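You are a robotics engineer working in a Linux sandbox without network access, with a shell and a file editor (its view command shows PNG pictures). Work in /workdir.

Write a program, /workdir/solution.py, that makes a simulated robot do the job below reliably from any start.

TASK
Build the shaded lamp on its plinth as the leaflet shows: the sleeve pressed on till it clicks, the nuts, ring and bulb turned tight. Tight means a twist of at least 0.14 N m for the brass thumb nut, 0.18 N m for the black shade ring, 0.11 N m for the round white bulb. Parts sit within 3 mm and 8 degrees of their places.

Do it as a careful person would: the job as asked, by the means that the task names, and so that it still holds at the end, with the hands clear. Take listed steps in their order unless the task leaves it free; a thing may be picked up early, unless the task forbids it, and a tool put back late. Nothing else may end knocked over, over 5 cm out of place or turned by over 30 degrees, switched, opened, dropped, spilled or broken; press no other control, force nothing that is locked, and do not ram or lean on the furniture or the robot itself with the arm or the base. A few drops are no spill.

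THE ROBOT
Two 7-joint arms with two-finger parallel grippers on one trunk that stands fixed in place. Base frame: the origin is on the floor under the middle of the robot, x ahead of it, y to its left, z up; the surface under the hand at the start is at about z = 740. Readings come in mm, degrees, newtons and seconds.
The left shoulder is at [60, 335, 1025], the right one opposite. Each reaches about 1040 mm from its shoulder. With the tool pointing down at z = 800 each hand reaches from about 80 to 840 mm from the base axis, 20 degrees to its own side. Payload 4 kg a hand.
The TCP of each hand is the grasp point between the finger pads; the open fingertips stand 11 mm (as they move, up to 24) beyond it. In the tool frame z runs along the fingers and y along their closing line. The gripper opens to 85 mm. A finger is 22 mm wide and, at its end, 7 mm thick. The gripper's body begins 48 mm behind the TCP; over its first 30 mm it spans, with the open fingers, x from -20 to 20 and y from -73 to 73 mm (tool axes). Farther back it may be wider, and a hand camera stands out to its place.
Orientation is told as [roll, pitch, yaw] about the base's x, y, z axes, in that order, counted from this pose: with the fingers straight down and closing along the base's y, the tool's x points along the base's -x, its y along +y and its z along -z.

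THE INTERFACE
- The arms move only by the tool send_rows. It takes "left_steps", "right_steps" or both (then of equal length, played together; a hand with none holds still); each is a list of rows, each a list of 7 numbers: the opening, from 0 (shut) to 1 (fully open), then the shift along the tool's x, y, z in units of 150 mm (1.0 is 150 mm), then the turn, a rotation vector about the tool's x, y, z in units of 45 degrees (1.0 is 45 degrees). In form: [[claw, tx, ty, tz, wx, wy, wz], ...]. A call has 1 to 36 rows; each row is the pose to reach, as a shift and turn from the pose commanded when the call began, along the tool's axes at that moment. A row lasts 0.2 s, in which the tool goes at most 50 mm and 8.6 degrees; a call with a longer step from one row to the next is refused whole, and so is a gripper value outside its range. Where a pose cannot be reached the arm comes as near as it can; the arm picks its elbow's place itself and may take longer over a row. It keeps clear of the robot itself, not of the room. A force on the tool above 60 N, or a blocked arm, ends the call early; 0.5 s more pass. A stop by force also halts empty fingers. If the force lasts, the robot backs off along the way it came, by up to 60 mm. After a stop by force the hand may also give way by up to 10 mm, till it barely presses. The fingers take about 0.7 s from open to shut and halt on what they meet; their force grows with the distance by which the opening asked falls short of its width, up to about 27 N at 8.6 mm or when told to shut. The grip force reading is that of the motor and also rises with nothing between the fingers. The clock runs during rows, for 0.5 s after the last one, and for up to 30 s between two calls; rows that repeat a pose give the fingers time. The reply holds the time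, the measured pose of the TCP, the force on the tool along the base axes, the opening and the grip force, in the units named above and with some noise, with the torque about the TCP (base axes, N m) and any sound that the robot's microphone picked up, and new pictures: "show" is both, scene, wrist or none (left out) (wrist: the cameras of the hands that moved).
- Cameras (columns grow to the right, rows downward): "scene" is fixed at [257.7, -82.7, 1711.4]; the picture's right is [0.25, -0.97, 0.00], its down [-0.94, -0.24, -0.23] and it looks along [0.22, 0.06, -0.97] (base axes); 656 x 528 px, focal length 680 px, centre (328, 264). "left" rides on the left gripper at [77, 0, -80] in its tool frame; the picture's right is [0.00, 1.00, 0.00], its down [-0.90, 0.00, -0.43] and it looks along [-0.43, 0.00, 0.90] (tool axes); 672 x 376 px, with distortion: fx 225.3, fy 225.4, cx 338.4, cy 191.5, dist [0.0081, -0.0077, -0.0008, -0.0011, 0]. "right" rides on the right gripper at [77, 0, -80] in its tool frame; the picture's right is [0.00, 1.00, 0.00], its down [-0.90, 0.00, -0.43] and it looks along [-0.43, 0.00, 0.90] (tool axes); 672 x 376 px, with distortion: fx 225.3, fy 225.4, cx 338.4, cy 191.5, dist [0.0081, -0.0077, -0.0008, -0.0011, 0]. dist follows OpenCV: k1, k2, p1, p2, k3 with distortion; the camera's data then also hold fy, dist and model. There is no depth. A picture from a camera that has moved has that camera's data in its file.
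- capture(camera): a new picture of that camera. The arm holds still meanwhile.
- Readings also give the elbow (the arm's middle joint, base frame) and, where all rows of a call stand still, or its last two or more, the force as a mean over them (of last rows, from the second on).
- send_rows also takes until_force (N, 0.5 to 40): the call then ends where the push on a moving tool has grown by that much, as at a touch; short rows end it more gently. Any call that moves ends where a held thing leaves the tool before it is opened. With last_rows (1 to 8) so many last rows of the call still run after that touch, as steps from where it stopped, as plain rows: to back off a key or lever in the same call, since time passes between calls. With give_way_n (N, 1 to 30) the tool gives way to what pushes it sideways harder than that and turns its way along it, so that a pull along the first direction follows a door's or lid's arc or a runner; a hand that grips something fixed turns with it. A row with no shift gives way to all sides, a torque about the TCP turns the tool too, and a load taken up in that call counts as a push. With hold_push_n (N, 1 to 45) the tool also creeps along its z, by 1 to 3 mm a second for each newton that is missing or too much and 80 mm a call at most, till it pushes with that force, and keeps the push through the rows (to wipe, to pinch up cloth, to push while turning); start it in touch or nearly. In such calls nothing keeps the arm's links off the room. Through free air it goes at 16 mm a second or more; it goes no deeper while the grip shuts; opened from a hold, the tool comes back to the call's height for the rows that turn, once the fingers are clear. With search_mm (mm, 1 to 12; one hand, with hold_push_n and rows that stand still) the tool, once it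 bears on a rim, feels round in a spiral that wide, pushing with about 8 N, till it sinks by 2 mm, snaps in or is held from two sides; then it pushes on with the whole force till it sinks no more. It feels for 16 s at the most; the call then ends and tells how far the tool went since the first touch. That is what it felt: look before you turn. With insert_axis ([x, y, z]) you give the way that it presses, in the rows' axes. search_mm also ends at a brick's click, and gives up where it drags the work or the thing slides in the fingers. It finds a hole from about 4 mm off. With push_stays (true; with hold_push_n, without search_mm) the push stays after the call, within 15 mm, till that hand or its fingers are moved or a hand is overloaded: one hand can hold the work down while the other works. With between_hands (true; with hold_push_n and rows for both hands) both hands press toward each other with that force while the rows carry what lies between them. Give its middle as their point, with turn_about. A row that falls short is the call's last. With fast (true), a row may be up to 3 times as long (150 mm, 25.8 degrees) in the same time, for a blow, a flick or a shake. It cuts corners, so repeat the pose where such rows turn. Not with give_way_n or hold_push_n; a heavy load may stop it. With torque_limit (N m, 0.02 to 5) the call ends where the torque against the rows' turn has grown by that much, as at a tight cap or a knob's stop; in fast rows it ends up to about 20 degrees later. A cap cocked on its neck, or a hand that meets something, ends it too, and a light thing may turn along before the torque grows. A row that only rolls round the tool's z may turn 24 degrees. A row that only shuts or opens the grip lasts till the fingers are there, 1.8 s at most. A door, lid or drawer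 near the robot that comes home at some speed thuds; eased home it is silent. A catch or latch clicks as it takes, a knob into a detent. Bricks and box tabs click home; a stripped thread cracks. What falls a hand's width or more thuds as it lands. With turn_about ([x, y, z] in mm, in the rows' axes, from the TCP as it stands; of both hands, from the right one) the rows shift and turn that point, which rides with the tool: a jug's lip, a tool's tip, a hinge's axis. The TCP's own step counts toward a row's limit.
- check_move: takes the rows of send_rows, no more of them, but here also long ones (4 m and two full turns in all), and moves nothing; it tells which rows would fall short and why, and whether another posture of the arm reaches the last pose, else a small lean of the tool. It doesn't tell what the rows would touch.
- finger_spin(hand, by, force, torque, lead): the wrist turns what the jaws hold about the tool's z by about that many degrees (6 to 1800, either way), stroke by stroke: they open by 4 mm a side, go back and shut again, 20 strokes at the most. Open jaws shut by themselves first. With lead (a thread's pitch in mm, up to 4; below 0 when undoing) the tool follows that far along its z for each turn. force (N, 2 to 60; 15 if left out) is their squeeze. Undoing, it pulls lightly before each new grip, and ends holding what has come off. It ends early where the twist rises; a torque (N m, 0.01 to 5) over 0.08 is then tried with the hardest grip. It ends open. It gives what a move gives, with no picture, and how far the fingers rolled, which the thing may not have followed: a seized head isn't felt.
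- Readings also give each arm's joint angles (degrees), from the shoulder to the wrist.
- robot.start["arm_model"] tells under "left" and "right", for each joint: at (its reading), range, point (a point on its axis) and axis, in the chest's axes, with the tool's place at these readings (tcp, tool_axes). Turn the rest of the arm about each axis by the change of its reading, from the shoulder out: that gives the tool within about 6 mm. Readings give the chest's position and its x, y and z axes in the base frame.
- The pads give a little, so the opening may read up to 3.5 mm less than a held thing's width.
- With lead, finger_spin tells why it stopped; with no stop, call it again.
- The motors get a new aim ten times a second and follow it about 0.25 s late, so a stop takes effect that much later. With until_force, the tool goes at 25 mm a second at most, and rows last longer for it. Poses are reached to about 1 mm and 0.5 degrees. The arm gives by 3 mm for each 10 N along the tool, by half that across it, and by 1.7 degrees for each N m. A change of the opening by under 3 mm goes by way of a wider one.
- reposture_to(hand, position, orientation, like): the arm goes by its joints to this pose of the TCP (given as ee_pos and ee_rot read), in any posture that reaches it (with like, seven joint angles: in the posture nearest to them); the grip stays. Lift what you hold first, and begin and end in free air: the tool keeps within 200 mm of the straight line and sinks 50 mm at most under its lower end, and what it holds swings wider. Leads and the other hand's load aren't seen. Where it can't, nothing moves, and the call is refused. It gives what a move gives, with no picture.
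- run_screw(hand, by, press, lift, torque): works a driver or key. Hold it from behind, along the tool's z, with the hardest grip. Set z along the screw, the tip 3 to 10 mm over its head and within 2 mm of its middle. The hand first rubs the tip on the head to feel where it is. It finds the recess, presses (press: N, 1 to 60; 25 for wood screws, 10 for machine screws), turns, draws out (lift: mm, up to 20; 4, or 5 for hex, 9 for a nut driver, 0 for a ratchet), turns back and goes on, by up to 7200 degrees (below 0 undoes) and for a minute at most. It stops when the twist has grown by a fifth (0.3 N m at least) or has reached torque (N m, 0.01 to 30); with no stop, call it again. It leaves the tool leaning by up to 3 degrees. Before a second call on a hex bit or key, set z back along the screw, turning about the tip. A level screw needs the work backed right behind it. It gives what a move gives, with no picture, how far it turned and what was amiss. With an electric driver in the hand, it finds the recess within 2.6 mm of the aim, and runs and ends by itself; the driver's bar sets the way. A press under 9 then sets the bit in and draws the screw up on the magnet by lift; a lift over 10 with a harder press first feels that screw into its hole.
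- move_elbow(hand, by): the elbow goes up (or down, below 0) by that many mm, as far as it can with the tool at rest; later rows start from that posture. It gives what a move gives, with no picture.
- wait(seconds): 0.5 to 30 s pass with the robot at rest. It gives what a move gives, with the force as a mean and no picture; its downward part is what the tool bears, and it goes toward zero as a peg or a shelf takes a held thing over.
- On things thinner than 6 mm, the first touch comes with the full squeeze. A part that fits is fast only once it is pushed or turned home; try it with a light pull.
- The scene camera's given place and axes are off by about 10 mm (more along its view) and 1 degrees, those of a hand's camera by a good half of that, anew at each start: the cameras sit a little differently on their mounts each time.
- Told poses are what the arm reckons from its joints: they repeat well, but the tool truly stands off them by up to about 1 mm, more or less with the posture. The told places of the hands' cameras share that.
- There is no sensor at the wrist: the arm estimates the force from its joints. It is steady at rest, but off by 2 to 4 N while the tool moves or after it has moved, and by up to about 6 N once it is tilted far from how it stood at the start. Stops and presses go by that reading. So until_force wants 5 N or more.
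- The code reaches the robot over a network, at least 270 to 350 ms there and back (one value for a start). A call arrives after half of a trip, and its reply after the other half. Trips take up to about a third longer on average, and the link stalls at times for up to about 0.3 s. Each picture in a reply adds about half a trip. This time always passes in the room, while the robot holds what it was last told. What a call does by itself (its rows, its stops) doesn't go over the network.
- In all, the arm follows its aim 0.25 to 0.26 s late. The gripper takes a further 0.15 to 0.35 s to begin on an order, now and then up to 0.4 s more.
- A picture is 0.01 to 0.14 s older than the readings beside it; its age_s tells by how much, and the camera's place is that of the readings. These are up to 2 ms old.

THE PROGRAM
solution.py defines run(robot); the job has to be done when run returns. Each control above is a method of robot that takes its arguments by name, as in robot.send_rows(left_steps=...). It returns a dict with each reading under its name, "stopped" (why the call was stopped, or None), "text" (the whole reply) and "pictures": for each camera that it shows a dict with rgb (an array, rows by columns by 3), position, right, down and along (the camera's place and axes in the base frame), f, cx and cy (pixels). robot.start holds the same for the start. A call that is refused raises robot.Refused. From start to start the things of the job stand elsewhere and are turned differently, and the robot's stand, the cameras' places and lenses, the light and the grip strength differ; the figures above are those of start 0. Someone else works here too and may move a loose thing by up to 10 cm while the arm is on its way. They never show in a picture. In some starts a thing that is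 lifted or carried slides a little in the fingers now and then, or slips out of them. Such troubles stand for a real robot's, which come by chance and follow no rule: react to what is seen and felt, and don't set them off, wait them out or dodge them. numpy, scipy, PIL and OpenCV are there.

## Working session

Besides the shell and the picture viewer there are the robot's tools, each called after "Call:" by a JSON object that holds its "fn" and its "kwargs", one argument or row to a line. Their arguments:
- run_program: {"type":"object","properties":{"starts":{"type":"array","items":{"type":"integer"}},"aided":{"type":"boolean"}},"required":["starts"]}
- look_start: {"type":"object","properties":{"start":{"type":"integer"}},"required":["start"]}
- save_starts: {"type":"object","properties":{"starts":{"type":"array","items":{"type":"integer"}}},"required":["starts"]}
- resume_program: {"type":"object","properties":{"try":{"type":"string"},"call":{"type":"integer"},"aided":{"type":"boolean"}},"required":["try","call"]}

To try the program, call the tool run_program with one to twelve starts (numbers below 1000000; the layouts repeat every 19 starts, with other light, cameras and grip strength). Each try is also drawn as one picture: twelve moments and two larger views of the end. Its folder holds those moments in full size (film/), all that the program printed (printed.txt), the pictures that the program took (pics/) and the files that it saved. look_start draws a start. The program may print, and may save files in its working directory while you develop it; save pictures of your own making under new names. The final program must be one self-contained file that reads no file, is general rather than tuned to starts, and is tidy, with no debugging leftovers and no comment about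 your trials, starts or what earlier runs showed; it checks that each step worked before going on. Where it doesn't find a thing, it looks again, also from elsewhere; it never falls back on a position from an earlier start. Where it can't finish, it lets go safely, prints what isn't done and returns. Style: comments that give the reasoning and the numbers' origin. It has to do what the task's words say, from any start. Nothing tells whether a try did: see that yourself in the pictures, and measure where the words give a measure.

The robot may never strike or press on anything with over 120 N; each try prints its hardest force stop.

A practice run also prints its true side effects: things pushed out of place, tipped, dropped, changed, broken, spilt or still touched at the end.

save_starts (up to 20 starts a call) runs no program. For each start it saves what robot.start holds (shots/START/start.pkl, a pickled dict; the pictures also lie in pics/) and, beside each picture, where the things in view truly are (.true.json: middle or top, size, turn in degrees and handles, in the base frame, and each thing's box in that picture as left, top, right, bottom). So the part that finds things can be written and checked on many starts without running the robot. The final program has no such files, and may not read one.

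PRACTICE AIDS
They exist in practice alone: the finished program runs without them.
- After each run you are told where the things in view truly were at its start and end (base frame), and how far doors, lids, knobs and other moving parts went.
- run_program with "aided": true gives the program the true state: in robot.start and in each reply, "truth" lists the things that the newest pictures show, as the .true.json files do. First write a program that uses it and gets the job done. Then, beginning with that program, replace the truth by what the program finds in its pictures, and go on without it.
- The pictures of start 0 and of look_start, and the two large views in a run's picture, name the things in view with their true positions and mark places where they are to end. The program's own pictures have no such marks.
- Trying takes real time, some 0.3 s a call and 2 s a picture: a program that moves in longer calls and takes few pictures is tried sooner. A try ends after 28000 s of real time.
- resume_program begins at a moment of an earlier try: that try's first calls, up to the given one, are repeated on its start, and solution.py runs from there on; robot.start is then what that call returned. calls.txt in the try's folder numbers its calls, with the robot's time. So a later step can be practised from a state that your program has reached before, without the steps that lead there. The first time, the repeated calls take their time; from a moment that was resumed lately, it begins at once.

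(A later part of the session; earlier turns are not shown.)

```bash
cd /workdir && cat dev/src/e_arm.py && sed -n 1,260p dev/src/f_job.py
```

```text
# ---------------------------------------------------------------- the arms

class Trouble(Exception):
    """A step went amiss; another try may mend it."""


class Link:
    """The robot's controls, with its latest readings."""

    def __init__(self, robot):
        self.robot, self.reading = robot, dict(robot.start)
        self.clicked = False    # the sleeve's catch was heard to take, and not to let go since

    def __call__(self, control, **arguments):
        try:
            reply = getattr(self.robot, control)(**arguments)
        except self.robot.Refused as refusal:
            raise Trouble(f'{control} was refused: {refusal}')
        self.reading.update(reply)
        for line in reply['text'].splitlines():
            if line.startswith('heard'):
                for sound in re.findall('snap|pop', line):
                    self.clicked = sound == 'snap'
        return reply


class Arm:
    UPPER, FORE, HAND = 421, 314, 310   # shoulder to elbow to wrist to TCP, from the arm's model

    def __init__(self, link, side):
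        self.link, self.side, self.out = link, side, 1 if side == 'left' else -1
        self.shoulder = np.array([60, 335 * self.out, 1025])
        self.rest = Pose([380, 440 * self.out, 1060], tool_axes(yaw=70 * self.out))    # above the leaflets
        self.aim, self.opening = self.pose, 85      # what it was last told
        self.strength = 27                          # of its full grip, till that has been read
        self.mount, self.mat = np.zeros(6), None    # of its camera
        self.held, self.in_hand = None, None        # a part, and its pose in the tool frame

    @property
    def pose(self):
        return Pose(self.link.reading[self.side + '_ee_pos'], tool_axes(*self.link.reading[self.side + '_ee_rot']))

    @property
    def width(self):
        return self.link.reading[self.side + '_grip_width']

    @property
    def grip_force(self):
        return self.link.reading[self.side + '_finger_force']

    def twist(self):
        """The torque against a forward roll of the upright tool, as a mean at rest."""
        return self.link('wait', seconds=0.5)[self.side + '_torque'][2]

    @property
    def wound(self):
        """The last joint's reading, signed so that it rises as the tool rolls forward."""
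        return self.out * self.link.reading[self.side + '_joint angles'][6]

    @property
    def flipped(self):
        """The wrist has passed through straight, and now bends the other way, near its stops."""
        return self.link.reading[self.side + '_joint angles'][5] < 0

    def posture(self, pose=None):
        """The last joint's angle (+-175 at most; it falls as the tool rolls forward), the wrist's
        bend (117 at most) and the wrist's distance from the shoulder (245 to 735 mm). For a pose
        yet to be reached, the elbow is reckoned up and 25 degrees outward, as the arm carries it."""
        elbow = self.link.reading[self.side + '_elbow'] - self.shoulder if pose is None else None
        pose = pose or self.pose
        wrist = pose(-self.HAND * UP) - self.shoulder
        reach = np.linalg.norm(wrist)
        if elbow is None:
            line = wrist / reach
            up = unit(UP - line * line[2])
            along = (self.UPPER ** 2 - self.FORE ** 2 + reach ** 2) / (2 * reach)
            across = math.sqrt(max(self.UPPER ** 2 - along ** 2, 0))
            elbow = along * line + across * (0.91 * up + 0.42 * self.out * np.cross(up, line))
        forearm = (wrist - elbow) @ pose.R
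        return math.degrees(math.atan2(forearm[1], forearm[0])), angle(forearm, UP), reach

    def strain(self, pose):
        """0 for a pose that is easy to take, more near the joints' ends, infinite beyond them."""
        roll, bend, reach = self.posture(pose)
        over = np.array([abs(roll) - 115, bend - 97, 40 - bend, (reach - 680) / 1.5, (305 - reach) / 1.5])
        return np.maximum(over, 0).sum() if over.max() < 33 else math.inf

    def route(self, start, end, step=40):
        """Poses along the straight line, a row apart. The tool rolls the way round that keeps
        its last joint off the stops."""
        lean = Rotation.from_matrix(swing(start.axis, end.axis)).as_rotvec(degrees=True)
        rest = (turn(lean, 1) @ start.R).T @ end.R
        roll = math.degrees(math.atan2(rest[1, 0], rest[0, 0]))
        here = start.gap(self.pose)
        by_joint = self.posture(None if here[1] < 3 and here[0] < 150 else start)[0] - self.posture(end)[0]
        if abs(by_joint - roll) > 200 and abs(roll) > 20:
            roll = by_joint + wrap(roll - by_joint)
        count = math.ceil(max(np.linalg.norm(end.p - start.p) / step, math.hypot(roll, *lean) / 8, 1))
        return [Pose(start.p + (end.p - start.p) * k, turn(lean, k) @ start.R).spun(roll * k)
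                for k in np.arange(1, count + 1) / count]

    def row(self, step):
        return [self.opening / 85, *map(float, step.p / 150),
                *map(float, Rotation.from_matrix(step.R).as_rotvec(degrees=True) / 45)]

    def reaches(self, poses):
        into = self.aim.inverse()
        rows = [self.row(into @ pose) for pose in poses[::-1][::math.ceil(len(poses) / 36)][::-1]]
        try:
            return 'fall short' not in self.link('check_move', **{self.side + '_steps': rows})['text']
        except Trouble:
            return False

    def send(self, rows, harmless='asked', **options):
        """Plays the rows, and returns whether one of the harmless stops ended them."""
        reply = self.link('send_rows', **{self.side + '_steps': rows}, **options)
        stopped, last = reply['stopped'] or '', Pose(np.multiply(rows[-1][1:4], 150), turn(rows[-1][4:], 45))
        # Rows count from the pose last told. The joints stick and slip by half a mm about that,
        # and give under a load, so it is reckoned on from the rows, as the robot does.
        if "row's line" in stopped and 'until_force' in options:
            self.aim = self.aim @ Pose(unit(last.p) * (unit(last.p) @ self.aim.inverse()(self.pose.p)))
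        else:
            self.aim = self.pose if stopped or 'out of reach' in reply['text'] else self.aim @ last
        if stopped and not re.search(harmless, stopped):
            raise Trouble(stopped)
        return bool(stopped)

    def trim(self):
        """After a move through the air: draws the reckoning a little towards the reading."""
        off = self.aim.inverse() @ self.pose
        self.aim = self.aim @ Pose(0.3 * off.p, turn(Rotation.from_matrix(off.R).as_rotvec(degrees=True), 0.3))

    def follow(self, poses, **options):
        """Goes through the poses, in calls of at most 36 rows and under half a turn."""
        while poses:
            here = self.aim
            count = next((k for k, pose in enumerate(poses[:36]) if here.gap(pose)[1] > 165), min(len(poses), 36))
            if self.send([self.row(here.inverse() @ pose) for pose in poses[:count]], **options):
                return True
            far, turned = self.aim.gap(poses[count - 1])
            if far > 5 or turned > 4:
                raise Trouble(f'the {self.side} arm fell short')
            if not options and here.gap(self.aim)[0] > 20:
                self.trim()
            poses = poses[count:]
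        return False

    def move(self, goal, step=25):
        far, turned = self.aim.gap(goal)
        if far > 0.3 or turned > 0.3:
            self.follow(self.route(self.aim, goal, step))

    def feel(self, goal, force=7, step=2):
        """Goes slowly towards the goal and returns whether it met something. A stop acts 0.25 s
        late, which at 2 mm a row adds about 8 N."""
        return self.follow(self.route(self.aim, goal, step), until_force=force)

    def grip(self, opening):
        opening = float(np.clip(opening, 0, 85))
        if opening != self.opening:
            self.opening = opening
            self.send([self.row(Pose())], 'left the tool')
        if not opening:
            self.strength = max(self.grip_force, 15)

    def squeeze(self, width, force):
        """The fingers' force grows evenly, to their full strength at 8.6 mm; friction takes 1.3 N.
        They would strike a firm grip at speed, so they stop first at the least step short of it."""
        opening = width - 8.6 * (force + 1.3) / self.strength
        for _ in range(3):
            if force > 6:
                self.grip(opening + 3.1)
            self.grip(opening)
            if self.grip_force < force + 10:
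                return
            self.grip(width + 7)    # now and then the gripper shuts with its full force instead
        raise Trouble('the gripper will not close lightly')

    def roll(self, degrees, pitch=0.0, rate=12, **options):
        """Turns the tool about its z, following a thread of that pitch, and returns how far it got.
        Above 14 degrees a row the last joint can't keep up, and the whole arm swings to help it."""
        start, count = self.aim, math.ceil(abs(degrees) / rate)
        self.send([[self.opening / 85, 0, 0, float(pitch * part / 360 / 150), 0, 0, float(part / 45)]
                   for part in degrees * np.arange(1, count + 1) / count], 'asked|left the tool', **options)
        x, y, _ = start.R.T @ self.aim.R[:, 0]
        return degrees / 2 + wrap(math.degrees(math.atan2(y, x)) - degrees / 2)

    def unwind(self, x=400):
        """Takes a plain posture high over the bench, whatever way the joints were wound."""
        self.link('reposture_to', hand=self.side, position=[x, 260 * self.out, 1060],
                  orientation=[0, 8, 25 * self.out], like=[-10, 25, -30, 85, 10, 75, 125])
        self.aim = self.pose

    def view(self, picture=None):
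        """A new picture, or a given one, with what the hand and its load hide marked."""
        view = View(picture or self.link('capture', camera=self.side)['pictures'][self.side], self.mount)
        view.mat = self.mat
        for slab in hand_slabs(self.width)[:5]:
            view.block(self.pose(slab.reshape(-1, 3)))
        return view


# ---------------------------------------------------------------- choosing a grasp

def grasps(part, leaning):
    """Ways to hold a part, as (cost, grasp, hold): the tool's poses in the part's frame as the
    fingers close, and once they have lifted it. They close along the part's y. Leaning about
    that line, or holding the part off its middle, makes room."""
    height, width, beyond = part.grip

    def tool(point, axes, short=0):
        return Pose(point + (beyond - short - fingertip(width)) * axes[:, 2], axes)

    if part.shape is SHADE:
        # Too wide for the jaws, it is pinched by its wall, which leans by 49 degrees. Where there
        # is no room for so flat a hand, a steeper one tips the shade as it lifts it.
        return [(4 * (49 - lean), *[tool([54, 0, height], tool_axes(a, 0, 90)).spun(flip) for a in (lean, 49)])
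                for lean in (49, 41, 33) for flip in (0, 180)]
    ways = []
    for lean, aside, short in itertools.product(range(-170, 181, 10) if leaning else [0],
                                                (0, 15, -15, 30, -30) if part.shape is HOLDER else (0, 4, -4, 8, -8), (0, 2)):
        axes = tool_axes(pitch=lean)
        grasp = tool((height * UP if abs(lean) < 110 else part.shape.middle) + aside * axes[:, 0], axes, short)
        ways.append((0.3 * abs(lean) + (2 if part.shape.round else 1) * abs(aside) + 5 * short, grasp, grasp))
    return sorted(ways, key=lambda way: way[0])


@dataclass
class Plan:
    arm: Arm
    grasp: Pose
    hold: Pose
    opening: float
    start: Pose     # the part as it lies, and where it goes, each spun to suit the arm
    goal: Pose
    final: bool     # it goes onto the lamp, rather than onto the mat for a better hold


class Job:
    def __init__(self, robot):
        self.link = Link(robot)
        self.arms = [Arm(self.link, side) for side in ('left', 'right')]
        self.arm = self.arms[0]     # the one at work; the other keeps out of the way
        self.parts = kit()
        self.plinth = Part('plinth', PLINTH, 'wood', (0, 0, 0), 0, None, home=True)
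        self.bench = None

    def things(self, but=None):
        """All that is known to lie on the bench."""
        return [t for t in [self.plinth] + self.parts if t.pose is not None and t not in (but, self.arm.held)]

    def lamp(self):
        return [t for t in self.things() if t.home]

    def base_of(self, part):
        """The part that this one is centred by."""
        shape = PLINTH if part.shape in (HOLDER, NUT) else HOLDER if part.shape in (INSERT, SLEEVE) else SLEEVE
        return next(t for t in self.lamp() if t.shape is shape)

    def seat(self, part):
        base = self.base_of(part)
        return base.pose @ Pose(np.subtract(part.seat, base.seat))

    # ------------------------------------------------------------ getting about

    def use(self, arm):
        for other in self.arms:
            if other is not arm and other.pose.gap(other.rest)[0] > 30:
                self.arm = other
                self.park()
        self.arm = arm
        if arm and arm.flipped:
            self.straighten()

    def straighten(self):
        """Lifts the empty hand well clear, and takes a plain posture."""
        arm = self.arm
        arm.send([arm.row(arm.aim.inverse() @ pose)
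                  for pose in arm.route(arm.aim, arm.aim.shifted(max(1000 - arm.aim.p[2], 1) * UP), 25)])
        arm.unwind()

    def park(self):
        try:
            self.travel(self.arm.rest)
        except Trouble:
            self.straighten()
            self.travel(self.arm.rest)

    def headroom(self):
        """A function that tells how far the hand and its load would be above everything."""
        arm, above = self.arm, self.bench.relief(self.things(), 8)
        points = np.vstack([*hand_points(round(arm.width)), *([arm.in_hand(arm.held.shape.rims)] if arm.held else [])])
        return lambda pose: above(pose(points)).min()

    def travel(self, goal):
        """Goes straight to the goal, rising over what is in the way from a row before it to a
        row behind it. A load is carried as low as is clear, so that it can't fall far."""
        arm, room = self.arm, self.headroom()
        step, clear = (20, 12 + arm.held.grip[2]) if arm.held else (35, 15)
        line = [arm.aim] + arm.route(arm.aim, goal, step)
        z, rows = np.array([pose.p[2] for pose in line]), np.arange(len(line))
        apart = abs(rows[:, None] - rows)
        least = (z + clear - [room(pose) for pose in line] - step * np.maximum(apart - 1, 0)).max(1)
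        heights = np.maximum(least, np.clip(z[[0, -1]] - step * apart[:, [0, -1]], z.min(), None).max(1) if arm.held else z)
        path = [pose.shifted(rise * UP) for pose, rise in zip(line, heights - z)]
        up, down = (bool(rise > 0.5) for rise in (heights - z)[[0, -1]])
        # A corner's pose is given twice, or the arm, which lags, would cut it.
        arm.follow((arm.route(line[0], path[0], step) + path[:1]) * up + path[1:]
                   + (path[-1:] + arm.route(path[-1], goal, step)) * down)

    # ------------------------------------------------------------ looking

    def look(self, pose, aim):
        """Three pictures of the aim: from 65 mm to either side of the tool's pose, and from there."""
        arm, room, views = self.arm, self.headroom(), []
        side = 65 * unit(np.cross(UP, aim - pose([77, 0, -80])))
        side *= 1 if side @ (arm.pose.p - pose.p) > 0 else -1
        back = self.bench.board.R[:, 0]
        for shift in (side, -side, 0 * side):
            if arm.held:    # not over the gap behind the plinth, where a hand could not follow it
                shift = shift - max(shift @ back - 10, 0) * back
            place = pose.shifted(shift)
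            if arm.strain(place) == math.inf:
                place = pose.shifted(0.4 * shift + 25 * UP)
            try:
                self.travel(place.shifted(max(16 - room(place), 0) * UP))
            except Trouble as trouble:
                if 'fell short' not in str(trouble) or not np.any(shift):
                    raise
            views.append(arm.view())
            if arm.held and np.any(shift):
                views[-1].block((arm.pose @ arm.in_hand)(arm.held.shape.rims))
        return views

    def look_round(self, arm, askew=0):
        """Pictures of the arm's half of the bench from all sides. The fingers pass over the
        tallest part, the standing bulb."""
        self.use(arm)
        arm.grip(85)
        board, views = self.bench.board, []
        for u, v, yaw, pitch, roll, distance in ((0, 60, 20, 5, 0, 330), (50, 0, 20, 0, 18, 240), (70, 180, 20, -8, 0, 250),
                                                 (-90, 190, 40, 8, 0, 230), (0, 220, 95, 0, 0, 250),
                                                 (-90, 170, 160, -5, 0, 260), (-80, 20, 190, -5, 10, 260)):
            aim, places = board([u, v * arm.out, BOARD.height]), []
            for more_yaw, more_pitch, farther in itertools.product((0, 25, -25, 50), (0, 12, -12), (0, 50, 100)):
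                R = board.R @ tool_axes(roll * arm.out, pitch + more_pitch, (yaw + askew + more_yaw) * arm.out)
                place = Pose(aim - R @ ([77, 0, -80] + (distance + farther) * np.array([-0.27, 0, 0.96])), R)
                cost = arm.strain(place) + 0.4 * abs(more_yaw) + abs(more_pitch) + 0.3 * farther
                if cost < math.inf and place.p[2] > board.p[2] + 130:
                    places.append((cost, place))
            if places:
                try:
                    self.travel(min(places, key=lambda p: p[0])[1])
                except Trouble as trouble:
                    if 'fell short' not in str(trouble):
                        raise
                views.append(arm.view())
        return views

    def survey(self):
        """Finds the board, calibrates both hand cameras on it, and finds the plinth and the parts."""
        views = {arm: [arm.view(self.link.reading['pictures'][arm.side])] for arm in self.arms}
        for x in (400, 520, 300):
            for arm in self.arms:
                arm.unwind(x)
                views[arm].append(arm.view())
                arm.mat = mat_colour(views[arm])
                for view in views[arm]:
                    view.mat, view.maps = arm.mat, {}
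            board = find_board(sum(views.values(), []), TABLE)
            if board:
                break
        else:
            raise Trouble('the work board is not to be seen')
        self.bench, spots = Bench(board, np.zeros((0, 3))), []
        for arm in self.arms:
            views[arm] = views[arm][-1:]
            for askew in (0, 30):
                views[arm] += self.look_round(arm, askew)
                calibration = calibrate(views[arm])
                if calibration:
                    arm.mount = calibration[0]
                    spots.append(calibration[1])
                    break
            else:
                raise Trouble(f'the {arm.side} camera shows too little to calibrate it')
        every = sum(views.values(), [])
        board = find_board(every, TABLE) or board
        for way in board.R.T[:2]:
            board = best_fit(BOARD, board, np.outer((0, 4.5, -4.5), way), every, (5, 5, 3), (0.01, 0.01, 2))[0]

        # Calibration leaves a camera's place along the tool unsure by 2 mm, so both cameras are
        # made to agree on the board's height: the table's stated one, if they bear that out.
        heights = [fit(BOARD, board, views[arm], (2, 2, 3), (0.01, 0.01, 0.3), 2.5)[0].p[2] for arm in self.arms]
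        board.p[2] = TABLE if abs(np.mean(heights) - TABLE) < 3.5 else np.mean(heights)
        mat = board(sheet_of_points(np.arange(-110, 110, 6), np.arange(-255, 255, 6), BOARD.height))
        for arm, height in zip(self.arms, heights):
            arm.mount[:3] += (height - board.p[2]) * np.array([0, -0.43, 0.9])
            shown = [(view, *view.project(mat)) for view in views[arm]]
            arm.mat = np.median(np.vstack([lookup(v.rgb, uv)[v.sees(uv, d) & (d < 380)] for v, uv, d in shown]), 0)
            for view in views[arm]:
                view.remount(arm.mount)
                view.mat, view.maps = arm.mat, {}
        board = fit(BOARD, board, every, (2, 2, 0.01), (0.01, 0.01, 0.5), 2)[0]
        self.bench = Bench(board, np.vstack(spots))
        self.plinth.pose, share, _ = fit(PLINTH, board @ Pose([PLINTH_BACK, 0, BOARD.height], turn(UP, 90)),
                                         every, (1.5, 1.5, 0.3), (0.01, 0.01, 1), 2)
        if share < 0.25:
            raise Trouble('the plinth is not in its blocks')
        self.find_missing(every)
        if any(part.pose is None for part in self.parts):
            self.find_missing(every + sum((self.look_round(arm, 45) for arm in self.arms[::-1]), []))

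    def places(self, round_about=None, radius=0):
        """Points within some radius, or over the lamp's end of the table, up to the next board."""
        board = self.bench.board
        u, v, _ = (10, 0, 0) if round_about is None else board.inverse()(round_about)
        far_u, far_v = (180, 288) if round_about is None else (radius, radius)
        return board(sheet_of_points(np.arange(u - far_u, u + far_u, 3), np.arange(v - far_v, v + far_v, 3), 0))

    def find_missing(self, views):
        """The big parts go first, so that a small one is not taken for a feature of theirs."""
        for part in sorted(self.parts, key=lambda p: -p.shape.size):
            if part.pose is None:
                part.pose = locate(part, views, self.bench, self.things(), self.places())

    def find(self, part, views):
        """Looks for a loose part as far round its last place as it may have been moved, then all
        over the bench."""
        was, part.pose = part.pose, None
        if was:
            part.pose = locate(part, views, self.bench, self.things(), self.places(was(part.shape.middle), 130), was)
            if part.pose:
                return
        views = list(views)
        for askew, arm in itertools.product((0, 45), sorted(self.arms, key=lambda a: a is not self.arm)):
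            views += self.look_round(arm, askew)
            self.find_missing(views)
            if part.pose:
                return
        raise Trouble(f'the {part.name} is not to be seen')

    def keep_track(self, views, but):
        """Follows any other loose part that should show in these pictures and has been moved."""
        for part in self.things(but):
            middle = part.pose(part.shape.middle)
            shown = [v for v in views if v.sees(*v.project(middle)) and np.linalg.norm(v.pose.p - middle) < 300]
            if not part.home and len(shown) > 1 and likeness(part, middle[None], part.pose.R[None], shown)[0][0] < 0.3:
                part.pose = locate(part, views, self.bench, self.things(part), self.places(middle, 130)) or part.pose

    def find_lamp(self, part, views, covers=()):
        """Measures anew, with the hand as it is now held, the part that this one is centred by."""
        base, lamp = self.base_of(part), self.lamp()
        covers = [t for t in lamp if t not in (base, part)] + list(covers)
        pose, share, amount = fit(base.shape, base.pose, views, (1.5, 1.5, 1), (0.01, 0.01, 0.01 if base.shape.round else 0.7), 3, covers)
        if share > 0.2:
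            moved = pose.shifted((base.pose.p[2] - pose.p[2]) * UP) @ base.pose.inverse()     # its height is known
            for thing in lamp:
                thing.pose = moved @ thing.pose
```

```bash
cd /workdir && sed -n 261,661p dev/src/f_job.py
```

```text
    def see_held(self, view):
        """Measures how the part sits in the fingers. One picture can't tell near from far, but the
        pads fix it sideways and it can only have slid downward."""
        arm, part = self.arm, self.arm.held
        expected, tries = arm.pose @ arm.in_hand, []
        shift, twist = ((3, 3, 3), (6, 6, 6)) if part.shape is SHADE else ((0.15, 0.7, 4), (0.5, 4, 0.3))
        for slid in (0, 4, 8):
            pose, share, _ = fit(part.shape, expected.shifted(-slid * UP), [view], shift, twist, 4, axes=arm.pose.R)
            tries.append((share - 0.01 * slid, pose))
        share, pose = max(tries, key=lambda t: t[0])
        if share > 0.25:
            if part.shape is not SHADE and angle(pose.axis, expected.axis) < 4:
                pose = fit(part.shape, Pose(pose(part.shape.middle) - expected.R @ part.shape.middle, expected.R),
                           [view], shift, (0.01,) * 3, 2, axes=arm.pose.R)[0]
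            arm.in_hand = arm.pose.inverse() @ pose

    # ------------------------------------------------------------ planning

    def free_spots(self, part):
        """A few places on the mat with room round them, near the plinth, which both arms reach."""
        points = self.bench.board(sheet_of_points(np.arange(-135, 136, 5), np.arange(-280, 281, 5), BOARD.height))
        flat = abs(self.bench.relief(self.things(part), 0)(points)) < 0.5
        room = 5 * cv2.distanceTransform(np.uint8(flat), cv2.DIST_L2, 5) - part.shape.radius * (1 if part.shape.round else 0.6)
        merit = np.minimum(room, 35) - 0.08 * np.linalg.norm(points - self.plinth.pose.p, axis=2)
        spots = []
        for _ in range(3):
            spots.append(points[np.unravel_index(merit.argmax(), merit.shape)])
            merit[np.linalg.norm(points - spots[-1], axis=2) < 50] = -1e3
        return spots

    def goals(self, part, final):
        """Where a part may be put next, as (cost, pose)."""
        spins = range(0, 360, 15 if final else 30) if part.shape.round else (0, 180)
        if final:
            return [(0, self.seat(part).spun(spin)) for spin in spins]
        # Let go within 15 degrees of upright, it settles so. One that is upside down can't be
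        # turned over in one go: it is laid on its side first, or at least moved to where it can be.
        tilts = [(0, 0)]
        if part.shape.round:
            tilts += [(15, 15)] + [(60, 90), (70, 100)] * (part.pose.tilt > 115) + [(200, 90), (250, 180)] * (part.pose.tilt > 45)
        goals = []
        for (rank, spot), (cost, tilt), spin in itertools.product(enumerate(self.free_spots(part)), tilts, spins):
            for sign in (1, -1) if tilt else (1,):
                R = self.plinth.pose.spun(spin).R @ turn([0, 1, 0], sign * tilt)
                middle = spot - ((part.shape.rims - part.shape.middle) @ R[2]).min() * UP
                goals.append((cost + 4 * rank, Pose(middle - R @ part.shape.middle, R)))
        return goals

    def options(self, part, final, margin):
        """Plans to take the part to a goal, cheapest first. The pads keep that margin from other things."""
        tight, wide = (self.bench.relief(self.things(part), margin + more) for more in (0, 5.5))
        width = part.grip[1]

        def weigh(arm, tool, opening):
            """The cost of having the open hand there, and how much higher it would have to be."""
            lean = angle(tool.axis, -UP)
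            cost = arm.strain(tool) + 0.3 * lean if lean < 62 else math.inf
            if cost == math.inf:
                return cost, 0
            pads, body = hand_points(round(opening))
            pads = tool(np.vstack([pads, hand_points(round(width))[0], pads - 30 * UP]))
            body = tool(np.vstack([body, body - 30 * UP]) if lean > 10 else body)
            gap = min(tight(pads).min() - 1, wide(body).min() - 3)
            return cost + 15 * (wide(pads).min() < min(gap, 0)), max(-gap, 0)

        goals, options = self.goals(part, final), []
        starts = [part.pose.spun(spin) for spin in (range(0, 360, 15) if part.shape.round else (0, 180))]
        for (own, grasp, hold), arm in itertools.product(grasps(part, not final or part.shape is BULB), self.arms):
            if len(options) > 12 and own > options[12][0] - 10:
                break
            openings = [(0, 10 + grasp.gap(hold)[1] / 4)] if part.shape is SHADE else [(0, width + 18), (12, width + 8)]
            picks = []
            for start, (extra, opening) in itertools.product(starts, openings):
                cost, low = weigh(arm, start @ grasp, opening)
                if cost < math.inf and low < 2.5:
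                    cost += 40 * sum(o == opening and max(pose.gap(start @ grasp)) < 8 for pose, o in part.misses)
                    picks.append((cost + extra + 25 * low + 0.06 * arm.pose.gap(start @ grasp)[1], start, opening))
            picks = sorted(picks, key=lambda p: p[0])[:3]
            puts = []
            for extra, goal in goals if picks else ():
                cost, low = weigh(arm, goal @ hold, width + 8)
                if cost < math.inf and low < (2.5 if final else 7) + (part.thread.length if final and part.thread else 0):
                    turned = abs(arm.posture(goal @ hold)[0] - arm.posture(picks[0][1] @ grasp)[0])
                    puts.append((cost + extra + 8 * low + 0.03 * turned, goal if final else goal.shifted(low * UP)))
            for (a, start, opening), (b, goal) in itertools.product(picks, sorted(puts, key=lambda p: p[0])[:2]):
                options.append((own + a + b + 10 * (arm is not self.arm), Plan(arm, grasp, hold, opening, start, goal, final)))
            options.sort(key=lambda o: o[0])
        return [plan for _, plan in options]

    def plan(self, part):
        """Straight onto the lamp if it can be; else onto the mat first; at a pinch brushing past
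        its neighbours. A tilted nut always goes by the mat, as it must sit true in the fingers."""
        for margin, final in itertools.product((1.5, -2), (False,) if part.shape is NUT and part.pose.tilt > 12 else (True, False)):
            for plan in self.options(part, final, margin)[:12]:
                arm, there = plan.arm, plan.start @ plan.grasp
                self.use(arm)
                stops = [arm.pose, there @ Pose(-55 * UP), there, there.shifted(40 * UP),
                         (plan.goal @ plan.hold).shifted((part.entry + 20) * UP), plan.goal @ plan.hold]
                if arm.reaches(sum((arm.route(a, b) for a, b in zip(stops, stops[1:])), [])):
                    return plan
        return None

    # ------------------------------------------------------------ handling

    def pick_up(self, part):
        """Looks at the part from where the hand starts its approach, as it may have been moved."""
        if part.pose is None:
            self.find(part, [])
        for looks in range(4):
            plan, middle = self.plan(part), part.pose(part.shape.middle)
            ready = plan.start @ plan.grasp @ Pose(-55 * UP) if plan else self.over(middle + 90 * UP)
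            arm = self.arm
            arm.grip(plan.opening if plan else 85)
            far, turned = arm.pose.gap(ready)
            if looks == 3 or looks and far < 35 and turned < 25:
                break
            views = self.look(ready, middle)
            self.find(part, views)
            self.keep_track(views, part)
        if not plan:
            raise Trouble(f'neither hand can get at the {part.name}')
        there = plan.start @ plan.grasp
        self.travel(ready)
        part.misses += ((there, plan.opening),)
        met = arm.feel(there, 9, 4)
        if met and arm.pose.gap(there)[0] > 3.5:
            arm.move(ready)
            raise Trouble(f'the fingers met something on the way to the {part.name}')
        if met:
            arm.move(arm.pose.shifted(UP))
        off = (arm.pose.inverse() @ there).p * [1, 0, 1]   # closing centres it along y
        arm.grip(0)
        if not max(part.grip[1] - 3.5, 1.2) < arm.width < part.grip[1] + 3 + plan.grasp.gap(plan.hold)[1] / 4:
            trouble = Trouble(f'the fingers closed to {arm.width} mm on the {part.name}')
            arm.grip(plan.opening)
            arm.move(ready)
            raise trouble
        arm.held, arm.in_hand = part, Pose(off) @ plan.hold.inverse()
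        part.pose, part.misses = plan.start, ()
        return plan

    def let_go(self):
        """Opens a little and draws back along the fingers, which clears the shade's rim too."""
        arm, part = self.arm, self.arm.held
        part.pose, arm.held = arm.pose @ arm.in_hand, None
        arm.grip(part.grip[1] + 8)
        arm.move(arm.pose @ Pose(-35 * UP), 12)

    def set_down(self, goal):
        arm = self.arm
        self.travel((goal @ arm.in_hand.inverse()).shifted(20 * UP))
        before = arm.in_hand
        self.see_held(arm.view())
        slid = (arm.pose @ before).p[2] - (arm.pose @ arm.in_hand).p[2]
        arm.feel((goal @ before.inverse()).shifted((max(slid, 0) - 1) * UP))
        self.let_go()

    def put_on(self, part, spun):
        """Lowers the held part onto the lamp. If it stops on a rim, it is lifted, and tried again
        after a new look, a little to one side."""
        arm = self.arm
        # A nut is set on its stud. The ring and the bulb are let go 3 mm short of their thread:
        # as that takes hold it jerks them, which in a hard grip can pop the sleeve's catch.
        short = 3 if part.shape in (RING, BULB) else 0
        level = (part.thread.length if part.thread else 0) + short
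        aside = [(0, 0)] + [(r * math.cos(a), r * math.sin(a)) for r, first in ((1.0, 0), (1.9, 0.8))
                            for a in first + np.arange(4) * math.pi / 2]

        def tool(height, x=0, y=0):
            return Pose(self.seat(part).p + [x, y, height], spun.R) @ arm.in_hand.inverse()

        for x, y in aside:
            views = self.look(tool(part.entry + 18), self.seat(part).p)
            self.see_held(views[-1])
            views[-1].block((arm.pose @ arm.in_hand)(part.shape.rims))
            self.find_lamp(part, views)
            if not part.shape.round:
                spun = min((self.seat(part).spun(s) for s in (0, 180)), key=lambda seat: seat.gap(spun)[1])
            arm.move(tool(part.entry + 4, x, y))
            arm.feel(tool(level - (0 if short else 2.5), x, y), 6)
            left = (arm.pose @ arm.in_hand).p[2] - self.seat(part).p[2] - level
            if part.shape is SLEEVE and left < 5 and not self.link.clicked:
                arm.feel(tool(-7, x, y), 18, 1)
            if part.shape is NUT and left < 3.5:
                # It may stand on the stud's tip, only 2 mm higher: a small stir lets it drop on.
                arm.follow([arm.aim.shifted(turn(UP, a) @ [1.2 * (a < 400), 0, -1.5]) for a in range(0, 406, 45)])
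            if self.link.clicked if part.shape is SLEEVE else left < 3.5:
                part.placed, part.tight, part.left = True, False, level - short
                return self.let_go()
            arm.move(arm.pose.shifted((part.entry + 6 - level - left) * UP), 8)
        raise Trouble(f'the {part.name} does not go on')

    def over(self, point):
        """Chooses the arm, and the upright pose of its tool with the TCP at that point."""
        poses = [(arm.strain(pose) + 0.05 * arm.pose.gap(pose)[1] + 15 * (arm is not self.arm), arm, pose)
                 for arm in self.arms for pose in (Pose(point, tool_axes(yaw=yaw)) for yaw in range(0, 360, 15))]
        _, arm, pose = min(poses, key=lambda p: p[0])
        self.use(arm)
        return pose

    def inspect(self, part):
        """How far above its seat the part stands on the lamp; None if it is not there."""
        pose = self.over(self.seat(part).p + (part.shape.height + 55) * UP)
        self.arm.grip(max(self.arm.opening, 60))
        views = self.look(pose, self.seat(part).p)
        part.home = False
        self.find_lamp(part, views, [part])
        seat, lamp = self.seat(part), self.lamp()
        travel = part.thread.length if part.thread else 3
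        pose, share, _ = max((fit(part.shape, seat.shifted(height * UP), views, (1.5, 1.5, 3), (3, 3, 0.5), 3, lamp)
                              for height in (0, travel / 2, travel)), key=lambda f: f[1])
        off = seat.inverse() @ pose
        if share < 0.25 or math.hypot(*off.p[:2]) > 3.5 or off.tilt > 10:
            part.placed = False
            self.find(part, views)
            return None
        part.pose = seat.shifted(off.p[2] * UP)
        return off.p[2]

    def reach_round(self, part, left):
        """Brings the open fingers down round a part that stands on the lamp, that far above its
        seat. Returns where the TCP is to be when the part is home."""
        height, width, beyond = part.grip
        pose = self.over(self.seat(part).p + (height - beyond + fingertip(width) + left) * UP)
        arm = self.arm
        arm.grip(width + 8)
        self.travel(pose.shifted((part.shape.height - height + beyond + 16) * UP))
        if arm.feel(pose, 9, 3):
            raise Trouble(f'the fingers met something on the way to the {part.name}')
        return pose.p - left * UP

    def draw_off(self, part):
        self.arm.grip(part.grip[1] + 8)
        self.arm.move(self.arm.aim.shifted(40 * UP))

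    def find_axis(self, part):
        """Where the part's axis is, for the open hand round it, to 0.2 mm: the camera's error
        cancels between two pictures taken half a turn apart."""
        arm = self.arm
        if arm.wound < 20:
            arm.roll(25 - arm.wound)
            arm.trim()
        views = [arm.view()]
        arm.roll(-180)
        arm.trim()
        pose, share, _ = fit(part.shape, part.pose, views + [arm.view()], (2, 2, 2), (0.01,) * 3, 3, self.lamp())
        return (pose if share > 0.2 else part.pose).p[:2]

    def screw(self, part, seen):
        """Runs the part down its thread, of which so much was seen to be left, and tightens it.

        The arm's joints stick and slip by half a mm, and the sleeve's catch lets go when 3 N push
        the bulb aside, or 5 N the ring. Hence a well centred hand, and a grip light enough to
        slide while the part runs free; only the last few degrees are turned in a firm one. The
        grip caps the twist, so nothing can be stripped."""
        thread, width, smooth = part.thread, part.grip[1], part.shape is BULB
        # Light strokes go on past the seat, but not on the ring: slipping over its flats jolts it.
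        margin, light, firm = 45 if part.shape is RING else -60, thread.light, thread.firm
        part.left = max(part.left, seen - 1.5)
        home, arm = self.reach_round(part, max(part.left, 0)), self.arm
        home[:2] = self.find_axis(part)
        least = min(part.left, 0) - 1.5 * thread.pitch
        for _ in range(30):
            free = part.left / thread.pitch * 360 - margin
            need = min(free, 300) if free > 20 else 30 if smooth else 90
            if arm.wound + 0.9 * need > 150 and arm.wound > -110:
                arm.roll((-135 - arm.wound) / 0.9)      # the last joint, of +-175, takes 0.9 of a roll
                arm.trim()
            arm.move(Pose(home + max(part.left, 0) * UP, swing(arm.aim.axis, -UP) @ arm.aim.R))
            if free > 20:
                # The bulb is left to slide down between the pads, which lightens the plinth.
                arm.squeeze(width, light)
                rolled = arm.roll(need, 0 if smooth else thread.pitch)
                light += np.clip(thread.light - arm.grip_force, -0.5, 1.5) * smooth
                arm.grip(width + 7)
            elif part.shape is NUT:
                # The proof: its eight flats, 1.6 mm narrower than its corners, force the pads apart
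                # as they slip round it. That takes 8.4 mm times their squeeze, even with no friction.
                arm.squeeze(width - 1.4, firm)
                widths, rolled = [arm.width], 0
                while rolled < need - 5 and not part.tight:
                    rolled += arm.roll(15, 0, 5)
                    widths.append(arm.width)
                    part.tight = arm.width > min(widths) + 0.8 and rolled > 50
                arm.grip(width + 7)
            else:
                arm.squeeze(width, firm)
                rolled = arm.roll(14, 0, 4) if smooth else arm.roll(need, thread.pitch * (part.left > 0), 4, torque_limit=0.18)
                # The proof: 2.5 mm more at the pads wind the arm up till they slip. The reading is
                # off by 0.1 N m, but nearly alike with the fingers shut and open.
                arm.roll(math.degrees(5 / width), 0, 5)
                twist = arm.twist()
                arm.grip(width + 7)
                twist -= arm.twist()
                part.tight = twist > thread.tight + 0.04
                if twist > thread.tight / 2:
                    firm = min(1.15 * firm, 1.5 * thread.firm)
                elif smooth:
                    margin -= 120
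            part.left -= rolled / 360 * thread.pitch
            if part.tight or part.left < least or self.sleeve_is_loose():
                break
        self.draw_off(part)

    def sleeve_is_loose(self):
        return any(part.placed for part in self.parts if part.shape is SLEEVE) and not self.link.clicked

    def click_home(self):
        """Presses the sleeve on again. Its catch takes only after it has been lifted clear, which
        is done by the topmost part that is fixed to it."""
        part = [part for part in self.parts if part.placed and part.shape in (SLEEVE, RING, BULB)][-1]
        left = self.inspect(part)
        if left is None:
            raise Trouble(f'the {part.name} is no longer on the lamp')
        self.reach_round(part, left)
        arm = self.arm
        pose = Pose([*self.find_axis(part), arm.aim.p[2]], arm.aim.R)
        arm.move(pose)
        arm.grip(0)
        arm.move(pose.shifted(12 * UP), 3)
        arm.feel(pose.shifted(-UP), 12)
        if part.shape is BULB:
            # A push through the bulb tips the sleeve, so the fingertips go past it onto the ring.
            arm.grip(48)
            ring = self.parts[-2]
            pose = pose.shifted((self.seat(ring).p[2] + RING.height + fingertip(48) - pose.p[2]) * UP)
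            arm.feel(pose, 10, 3)
        if not self.link.clicked:
            arm.feel(pose.shifted(-10 * UP), 18, 1)
        arm.send([arm.row(arm.aim.inverse() @ pose.shifted(2 * UP))], 'left the tool')
        self.draw_off(part)

    def mount(self, part):
        """One of the leaflet's steps, taken on from wherever the part has got to."""
        if self.sleeve_is_loose():
            self.click_home()
        left = self.inspect(part) if part.placed else None
        if left is None:
            for _ in range(4):
                plan = self.pick_up(part)
                if plan.final:
                    break
                self.set_down(plan.goal)
            else:
                raise Trouble(f'the {part.name} will not stand upright')
            self.put_on(part, plan.goal)
            left = self.inspect(part)
        if left is not None and part.thread and not part.tight and not self.sleeve_is_loose():
            self.screw(part, left)
            left = self.inspect(part)
        if self.sleeve_is_loose():
            raise Trouble("the sleeve's catch let go")
        if left is None or left > 2.5:
            part.placed = left is not None and part.thread is not None
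            part.tight = False
            raise Trouble(f'the {part.name} is not on its seat')
        if part.thread and not part.tight:
            raise Trouble(f'the {part.name} is not yet tight')
        part.home = True

    def recover(self):
        """Leaves the hand empty, clear and in a plain posture. What it held goes back where it lay."""
        arm, part = self.arm, self.arm.held
        if part and arm.width < max(part.grip[1] - 6, 1):
            part.pose, arm.held = arm.pose @ arm.in_hand, None      # it slipped out near here
        if arm.held:
            self.set_down(part.pose)
        elif arm.width > 1:
            arm.grip(max(arm.opening, arm.width + 7 * (arm.width > arm.opening + 1)))
        self.straighten()

    def build(self):
        self.survey()
        for part in self.parts:
            for attempt in range(TRIES):
                try:
                    if attempt:
                        self.recover()
                    self.mount(part)
                    break
                except Trouble as trouble:
                    print(f'The {part.name} is not on yet: {trouble}.')
            else:
                raise Trouble(f'{TRIES} tries at the {part.name} failed')
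            print(f'The {part.name} is on.')


def run(robot):
    job = Job(robot)
    try:
        job.build()
        print('The lamp is built.')
    except Trouble as trouble:
        print(f'Stopped: {trouble}. Not done:', ', '.join(part.name for part in job.parts if not part.home))
    try:
        if job.bench:
            if not job.parts[-1].home:
                job.recover()
            job.use(None)
    except Trouble as trouble:
        print(f'The hands are not parked: {trouble}.')
```

```bash
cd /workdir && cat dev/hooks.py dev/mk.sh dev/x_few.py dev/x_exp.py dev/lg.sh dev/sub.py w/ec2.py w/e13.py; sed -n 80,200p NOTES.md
```

```text
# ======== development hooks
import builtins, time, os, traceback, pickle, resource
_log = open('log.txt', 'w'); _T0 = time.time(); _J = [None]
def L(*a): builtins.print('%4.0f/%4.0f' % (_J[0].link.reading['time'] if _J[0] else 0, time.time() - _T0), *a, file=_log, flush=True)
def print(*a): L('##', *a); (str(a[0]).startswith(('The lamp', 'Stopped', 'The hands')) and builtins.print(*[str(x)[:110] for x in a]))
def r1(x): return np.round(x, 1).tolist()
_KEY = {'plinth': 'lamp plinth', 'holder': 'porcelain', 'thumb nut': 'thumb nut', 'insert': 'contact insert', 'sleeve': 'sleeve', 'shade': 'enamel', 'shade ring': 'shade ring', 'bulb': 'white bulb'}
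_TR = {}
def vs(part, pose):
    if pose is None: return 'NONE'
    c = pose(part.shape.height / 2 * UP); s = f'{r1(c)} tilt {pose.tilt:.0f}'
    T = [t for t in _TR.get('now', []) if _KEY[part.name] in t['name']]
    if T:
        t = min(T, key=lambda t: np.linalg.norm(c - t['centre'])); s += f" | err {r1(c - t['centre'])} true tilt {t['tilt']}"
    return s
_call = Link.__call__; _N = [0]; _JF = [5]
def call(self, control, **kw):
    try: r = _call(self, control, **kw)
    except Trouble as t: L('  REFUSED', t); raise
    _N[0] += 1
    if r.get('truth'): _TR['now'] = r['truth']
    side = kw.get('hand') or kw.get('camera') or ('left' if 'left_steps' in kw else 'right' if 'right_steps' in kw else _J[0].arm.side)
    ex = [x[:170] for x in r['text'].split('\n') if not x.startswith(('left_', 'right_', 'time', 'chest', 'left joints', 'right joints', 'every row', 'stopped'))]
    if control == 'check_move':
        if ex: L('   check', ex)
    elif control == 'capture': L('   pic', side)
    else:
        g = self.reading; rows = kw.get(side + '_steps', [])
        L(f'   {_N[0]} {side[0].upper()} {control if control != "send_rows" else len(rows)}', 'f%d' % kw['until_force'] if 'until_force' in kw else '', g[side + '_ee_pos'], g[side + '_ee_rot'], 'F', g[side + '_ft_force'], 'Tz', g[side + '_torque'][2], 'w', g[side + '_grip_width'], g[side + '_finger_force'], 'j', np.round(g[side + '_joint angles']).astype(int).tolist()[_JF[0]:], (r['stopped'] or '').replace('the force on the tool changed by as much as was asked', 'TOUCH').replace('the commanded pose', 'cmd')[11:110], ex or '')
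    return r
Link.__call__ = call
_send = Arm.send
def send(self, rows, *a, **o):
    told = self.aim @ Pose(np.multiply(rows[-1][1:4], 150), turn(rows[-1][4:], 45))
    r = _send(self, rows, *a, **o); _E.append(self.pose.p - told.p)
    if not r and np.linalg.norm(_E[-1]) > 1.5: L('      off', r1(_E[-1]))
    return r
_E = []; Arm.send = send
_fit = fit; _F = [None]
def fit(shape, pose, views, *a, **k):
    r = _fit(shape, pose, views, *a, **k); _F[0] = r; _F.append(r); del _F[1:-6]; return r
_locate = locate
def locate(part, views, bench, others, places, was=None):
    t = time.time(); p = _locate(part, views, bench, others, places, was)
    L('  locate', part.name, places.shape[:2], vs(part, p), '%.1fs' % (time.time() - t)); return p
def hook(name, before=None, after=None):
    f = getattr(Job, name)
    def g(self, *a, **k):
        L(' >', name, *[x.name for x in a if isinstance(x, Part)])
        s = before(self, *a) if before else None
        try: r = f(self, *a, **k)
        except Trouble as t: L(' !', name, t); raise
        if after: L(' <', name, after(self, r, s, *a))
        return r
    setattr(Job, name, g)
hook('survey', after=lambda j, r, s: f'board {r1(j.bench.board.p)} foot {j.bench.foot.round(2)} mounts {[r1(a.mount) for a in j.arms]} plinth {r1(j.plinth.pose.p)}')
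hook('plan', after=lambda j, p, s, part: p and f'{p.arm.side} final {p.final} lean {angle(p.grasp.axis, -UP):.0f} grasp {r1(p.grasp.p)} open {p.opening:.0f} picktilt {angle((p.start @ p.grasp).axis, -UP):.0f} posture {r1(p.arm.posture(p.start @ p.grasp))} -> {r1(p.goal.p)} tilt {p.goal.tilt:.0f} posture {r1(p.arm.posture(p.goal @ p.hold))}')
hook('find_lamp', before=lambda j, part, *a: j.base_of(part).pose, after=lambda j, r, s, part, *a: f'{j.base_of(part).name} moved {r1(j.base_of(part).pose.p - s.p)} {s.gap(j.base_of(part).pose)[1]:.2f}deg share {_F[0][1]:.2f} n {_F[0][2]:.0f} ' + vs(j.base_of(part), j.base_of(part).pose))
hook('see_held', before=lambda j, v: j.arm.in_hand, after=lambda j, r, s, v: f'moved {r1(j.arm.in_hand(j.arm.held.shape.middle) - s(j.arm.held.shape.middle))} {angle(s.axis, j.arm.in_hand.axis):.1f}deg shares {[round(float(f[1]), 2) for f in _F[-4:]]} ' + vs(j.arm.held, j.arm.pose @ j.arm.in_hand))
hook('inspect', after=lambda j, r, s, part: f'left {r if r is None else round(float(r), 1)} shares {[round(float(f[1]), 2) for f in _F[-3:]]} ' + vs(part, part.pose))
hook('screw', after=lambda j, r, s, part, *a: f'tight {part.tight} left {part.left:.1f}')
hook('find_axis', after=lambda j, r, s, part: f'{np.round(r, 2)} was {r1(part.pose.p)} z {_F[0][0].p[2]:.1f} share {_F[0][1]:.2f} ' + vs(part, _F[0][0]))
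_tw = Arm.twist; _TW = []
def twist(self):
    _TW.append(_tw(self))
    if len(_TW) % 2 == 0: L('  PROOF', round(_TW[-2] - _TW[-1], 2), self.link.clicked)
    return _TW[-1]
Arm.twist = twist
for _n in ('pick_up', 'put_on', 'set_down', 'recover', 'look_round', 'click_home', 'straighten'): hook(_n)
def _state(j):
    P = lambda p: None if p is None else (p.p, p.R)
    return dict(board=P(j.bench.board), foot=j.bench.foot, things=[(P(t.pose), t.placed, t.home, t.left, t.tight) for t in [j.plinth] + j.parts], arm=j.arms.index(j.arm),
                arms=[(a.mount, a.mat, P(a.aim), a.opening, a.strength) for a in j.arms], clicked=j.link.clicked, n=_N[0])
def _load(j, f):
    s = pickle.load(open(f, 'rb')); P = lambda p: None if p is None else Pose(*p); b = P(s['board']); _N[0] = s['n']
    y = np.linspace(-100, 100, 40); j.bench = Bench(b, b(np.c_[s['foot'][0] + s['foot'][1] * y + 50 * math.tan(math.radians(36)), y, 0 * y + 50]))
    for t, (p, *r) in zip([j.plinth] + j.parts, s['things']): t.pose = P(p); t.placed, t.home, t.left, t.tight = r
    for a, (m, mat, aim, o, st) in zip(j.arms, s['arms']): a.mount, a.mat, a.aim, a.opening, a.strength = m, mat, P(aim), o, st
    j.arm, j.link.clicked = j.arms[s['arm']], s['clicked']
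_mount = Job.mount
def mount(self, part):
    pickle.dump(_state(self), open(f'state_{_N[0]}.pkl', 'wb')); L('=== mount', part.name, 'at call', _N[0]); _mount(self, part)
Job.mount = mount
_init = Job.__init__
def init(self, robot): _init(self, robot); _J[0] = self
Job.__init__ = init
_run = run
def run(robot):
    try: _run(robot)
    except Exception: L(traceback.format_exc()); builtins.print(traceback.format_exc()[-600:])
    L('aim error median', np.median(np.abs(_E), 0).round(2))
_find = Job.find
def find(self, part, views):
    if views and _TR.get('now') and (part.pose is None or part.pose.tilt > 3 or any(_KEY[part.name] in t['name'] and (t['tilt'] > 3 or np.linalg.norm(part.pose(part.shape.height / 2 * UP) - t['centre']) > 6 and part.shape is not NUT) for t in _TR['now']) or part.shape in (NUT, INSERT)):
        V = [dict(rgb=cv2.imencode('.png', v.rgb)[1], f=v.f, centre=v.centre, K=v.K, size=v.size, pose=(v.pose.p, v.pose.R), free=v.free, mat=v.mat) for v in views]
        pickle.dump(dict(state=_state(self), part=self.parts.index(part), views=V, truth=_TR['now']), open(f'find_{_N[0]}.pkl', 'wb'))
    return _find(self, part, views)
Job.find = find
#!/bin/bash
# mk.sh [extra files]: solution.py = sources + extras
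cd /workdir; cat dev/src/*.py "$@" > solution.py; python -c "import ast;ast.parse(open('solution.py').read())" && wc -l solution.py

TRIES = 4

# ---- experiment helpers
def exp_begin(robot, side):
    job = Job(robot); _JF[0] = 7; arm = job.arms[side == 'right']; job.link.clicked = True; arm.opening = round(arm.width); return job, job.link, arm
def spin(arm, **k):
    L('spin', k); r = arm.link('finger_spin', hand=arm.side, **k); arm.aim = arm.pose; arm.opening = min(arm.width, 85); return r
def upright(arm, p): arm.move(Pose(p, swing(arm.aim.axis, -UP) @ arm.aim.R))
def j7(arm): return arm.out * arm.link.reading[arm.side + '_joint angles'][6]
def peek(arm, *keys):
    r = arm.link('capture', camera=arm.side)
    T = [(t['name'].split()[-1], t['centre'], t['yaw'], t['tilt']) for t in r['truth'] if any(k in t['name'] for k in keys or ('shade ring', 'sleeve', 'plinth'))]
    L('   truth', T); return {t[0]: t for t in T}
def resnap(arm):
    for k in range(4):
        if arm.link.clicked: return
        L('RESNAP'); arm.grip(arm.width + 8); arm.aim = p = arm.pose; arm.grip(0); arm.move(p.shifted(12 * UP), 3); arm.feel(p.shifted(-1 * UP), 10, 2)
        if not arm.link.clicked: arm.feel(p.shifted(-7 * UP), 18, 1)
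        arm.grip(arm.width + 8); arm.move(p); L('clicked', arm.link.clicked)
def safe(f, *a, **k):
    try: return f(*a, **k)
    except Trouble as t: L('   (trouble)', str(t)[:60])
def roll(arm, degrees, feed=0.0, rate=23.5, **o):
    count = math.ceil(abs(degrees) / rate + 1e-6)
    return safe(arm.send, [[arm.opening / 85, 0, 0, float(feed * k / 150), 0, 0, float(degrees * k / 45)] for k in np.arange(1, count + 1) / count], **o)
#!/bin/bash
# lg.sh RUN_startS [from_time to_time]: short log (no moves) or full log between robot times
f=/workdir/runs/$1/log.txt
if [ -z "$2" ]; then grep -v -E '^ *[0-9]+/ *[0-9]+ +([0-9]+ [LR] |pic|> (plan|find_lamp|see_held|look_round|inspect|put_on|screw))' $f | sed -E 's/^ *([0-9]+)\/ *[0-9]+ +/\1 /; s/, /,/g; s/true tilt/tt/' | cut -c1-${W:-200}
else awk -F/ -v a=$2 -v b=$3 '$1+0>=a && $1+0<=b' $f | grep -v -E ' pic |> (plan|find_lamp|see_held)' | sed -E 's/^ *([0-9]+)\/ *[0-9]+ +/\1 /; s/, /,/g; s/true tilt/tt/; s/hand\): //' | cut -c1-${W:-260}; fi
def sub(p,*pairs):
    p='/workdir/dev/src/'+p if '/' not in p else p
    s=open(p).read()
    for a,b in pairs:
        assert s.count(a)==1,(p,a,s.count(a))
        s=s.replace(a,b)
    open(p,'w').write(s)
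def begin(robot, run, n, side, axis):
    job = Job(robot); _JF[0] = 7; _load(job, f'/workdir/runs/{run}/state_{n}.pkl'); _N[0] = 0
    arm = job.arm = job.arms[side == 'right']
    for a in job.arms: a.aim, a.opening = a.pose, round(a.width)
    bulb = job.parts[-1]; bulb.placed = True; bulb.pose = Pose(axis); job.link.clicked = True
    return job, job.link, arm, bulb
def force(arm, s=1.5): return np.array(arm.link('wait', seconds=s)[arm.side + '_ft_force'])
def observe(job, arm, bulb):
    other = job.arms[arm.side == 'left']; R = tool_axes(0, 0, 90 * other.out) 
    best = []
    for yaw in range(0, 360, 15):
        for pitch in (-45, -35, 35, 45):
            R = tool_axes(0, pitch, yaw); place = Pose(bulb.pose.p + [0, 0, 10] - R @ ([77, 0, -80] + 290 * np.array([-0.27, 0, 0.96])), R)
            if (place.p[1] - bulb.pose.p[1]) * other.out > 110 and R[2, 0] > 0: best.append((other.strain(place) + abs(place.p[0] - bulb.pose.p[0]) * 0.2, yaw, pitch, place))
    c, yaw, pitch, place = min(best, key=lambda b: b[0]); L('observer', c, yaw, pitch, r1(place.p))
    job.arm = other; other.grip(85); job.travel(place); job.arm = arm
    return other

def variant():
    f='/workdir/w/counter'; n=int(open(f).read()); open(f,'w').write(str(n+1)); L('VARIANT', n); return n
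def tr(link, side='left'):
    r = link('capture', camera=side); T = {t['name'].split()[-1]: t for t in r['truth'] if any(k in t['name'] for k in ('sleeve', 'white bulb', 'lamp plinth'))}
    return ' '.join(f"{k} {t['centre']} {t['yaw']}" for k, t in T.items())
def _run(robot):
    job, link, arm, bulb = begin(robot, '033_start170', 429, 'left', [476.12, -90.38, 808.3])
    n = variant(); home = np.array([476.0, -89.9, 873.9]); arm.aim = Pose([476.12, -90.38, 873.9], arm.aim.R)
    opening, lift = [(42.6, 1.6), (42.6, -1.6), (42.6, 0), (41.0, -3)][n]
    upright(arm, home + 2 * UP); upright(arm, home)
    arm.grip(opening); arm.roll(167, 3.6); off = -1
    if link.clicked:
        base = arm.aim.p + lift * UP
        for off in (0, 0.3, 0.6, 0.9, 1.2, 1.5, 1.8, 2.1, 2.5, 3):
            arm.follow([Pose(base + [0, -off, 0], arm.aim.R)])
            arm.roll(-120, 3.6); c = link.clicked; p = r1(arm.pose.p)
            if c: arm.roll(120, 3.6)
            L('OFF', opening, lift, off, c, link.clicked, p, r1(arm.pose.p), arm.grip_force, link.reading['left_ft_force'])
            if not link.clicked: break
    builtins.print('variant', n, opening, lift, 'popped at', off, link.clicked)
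```

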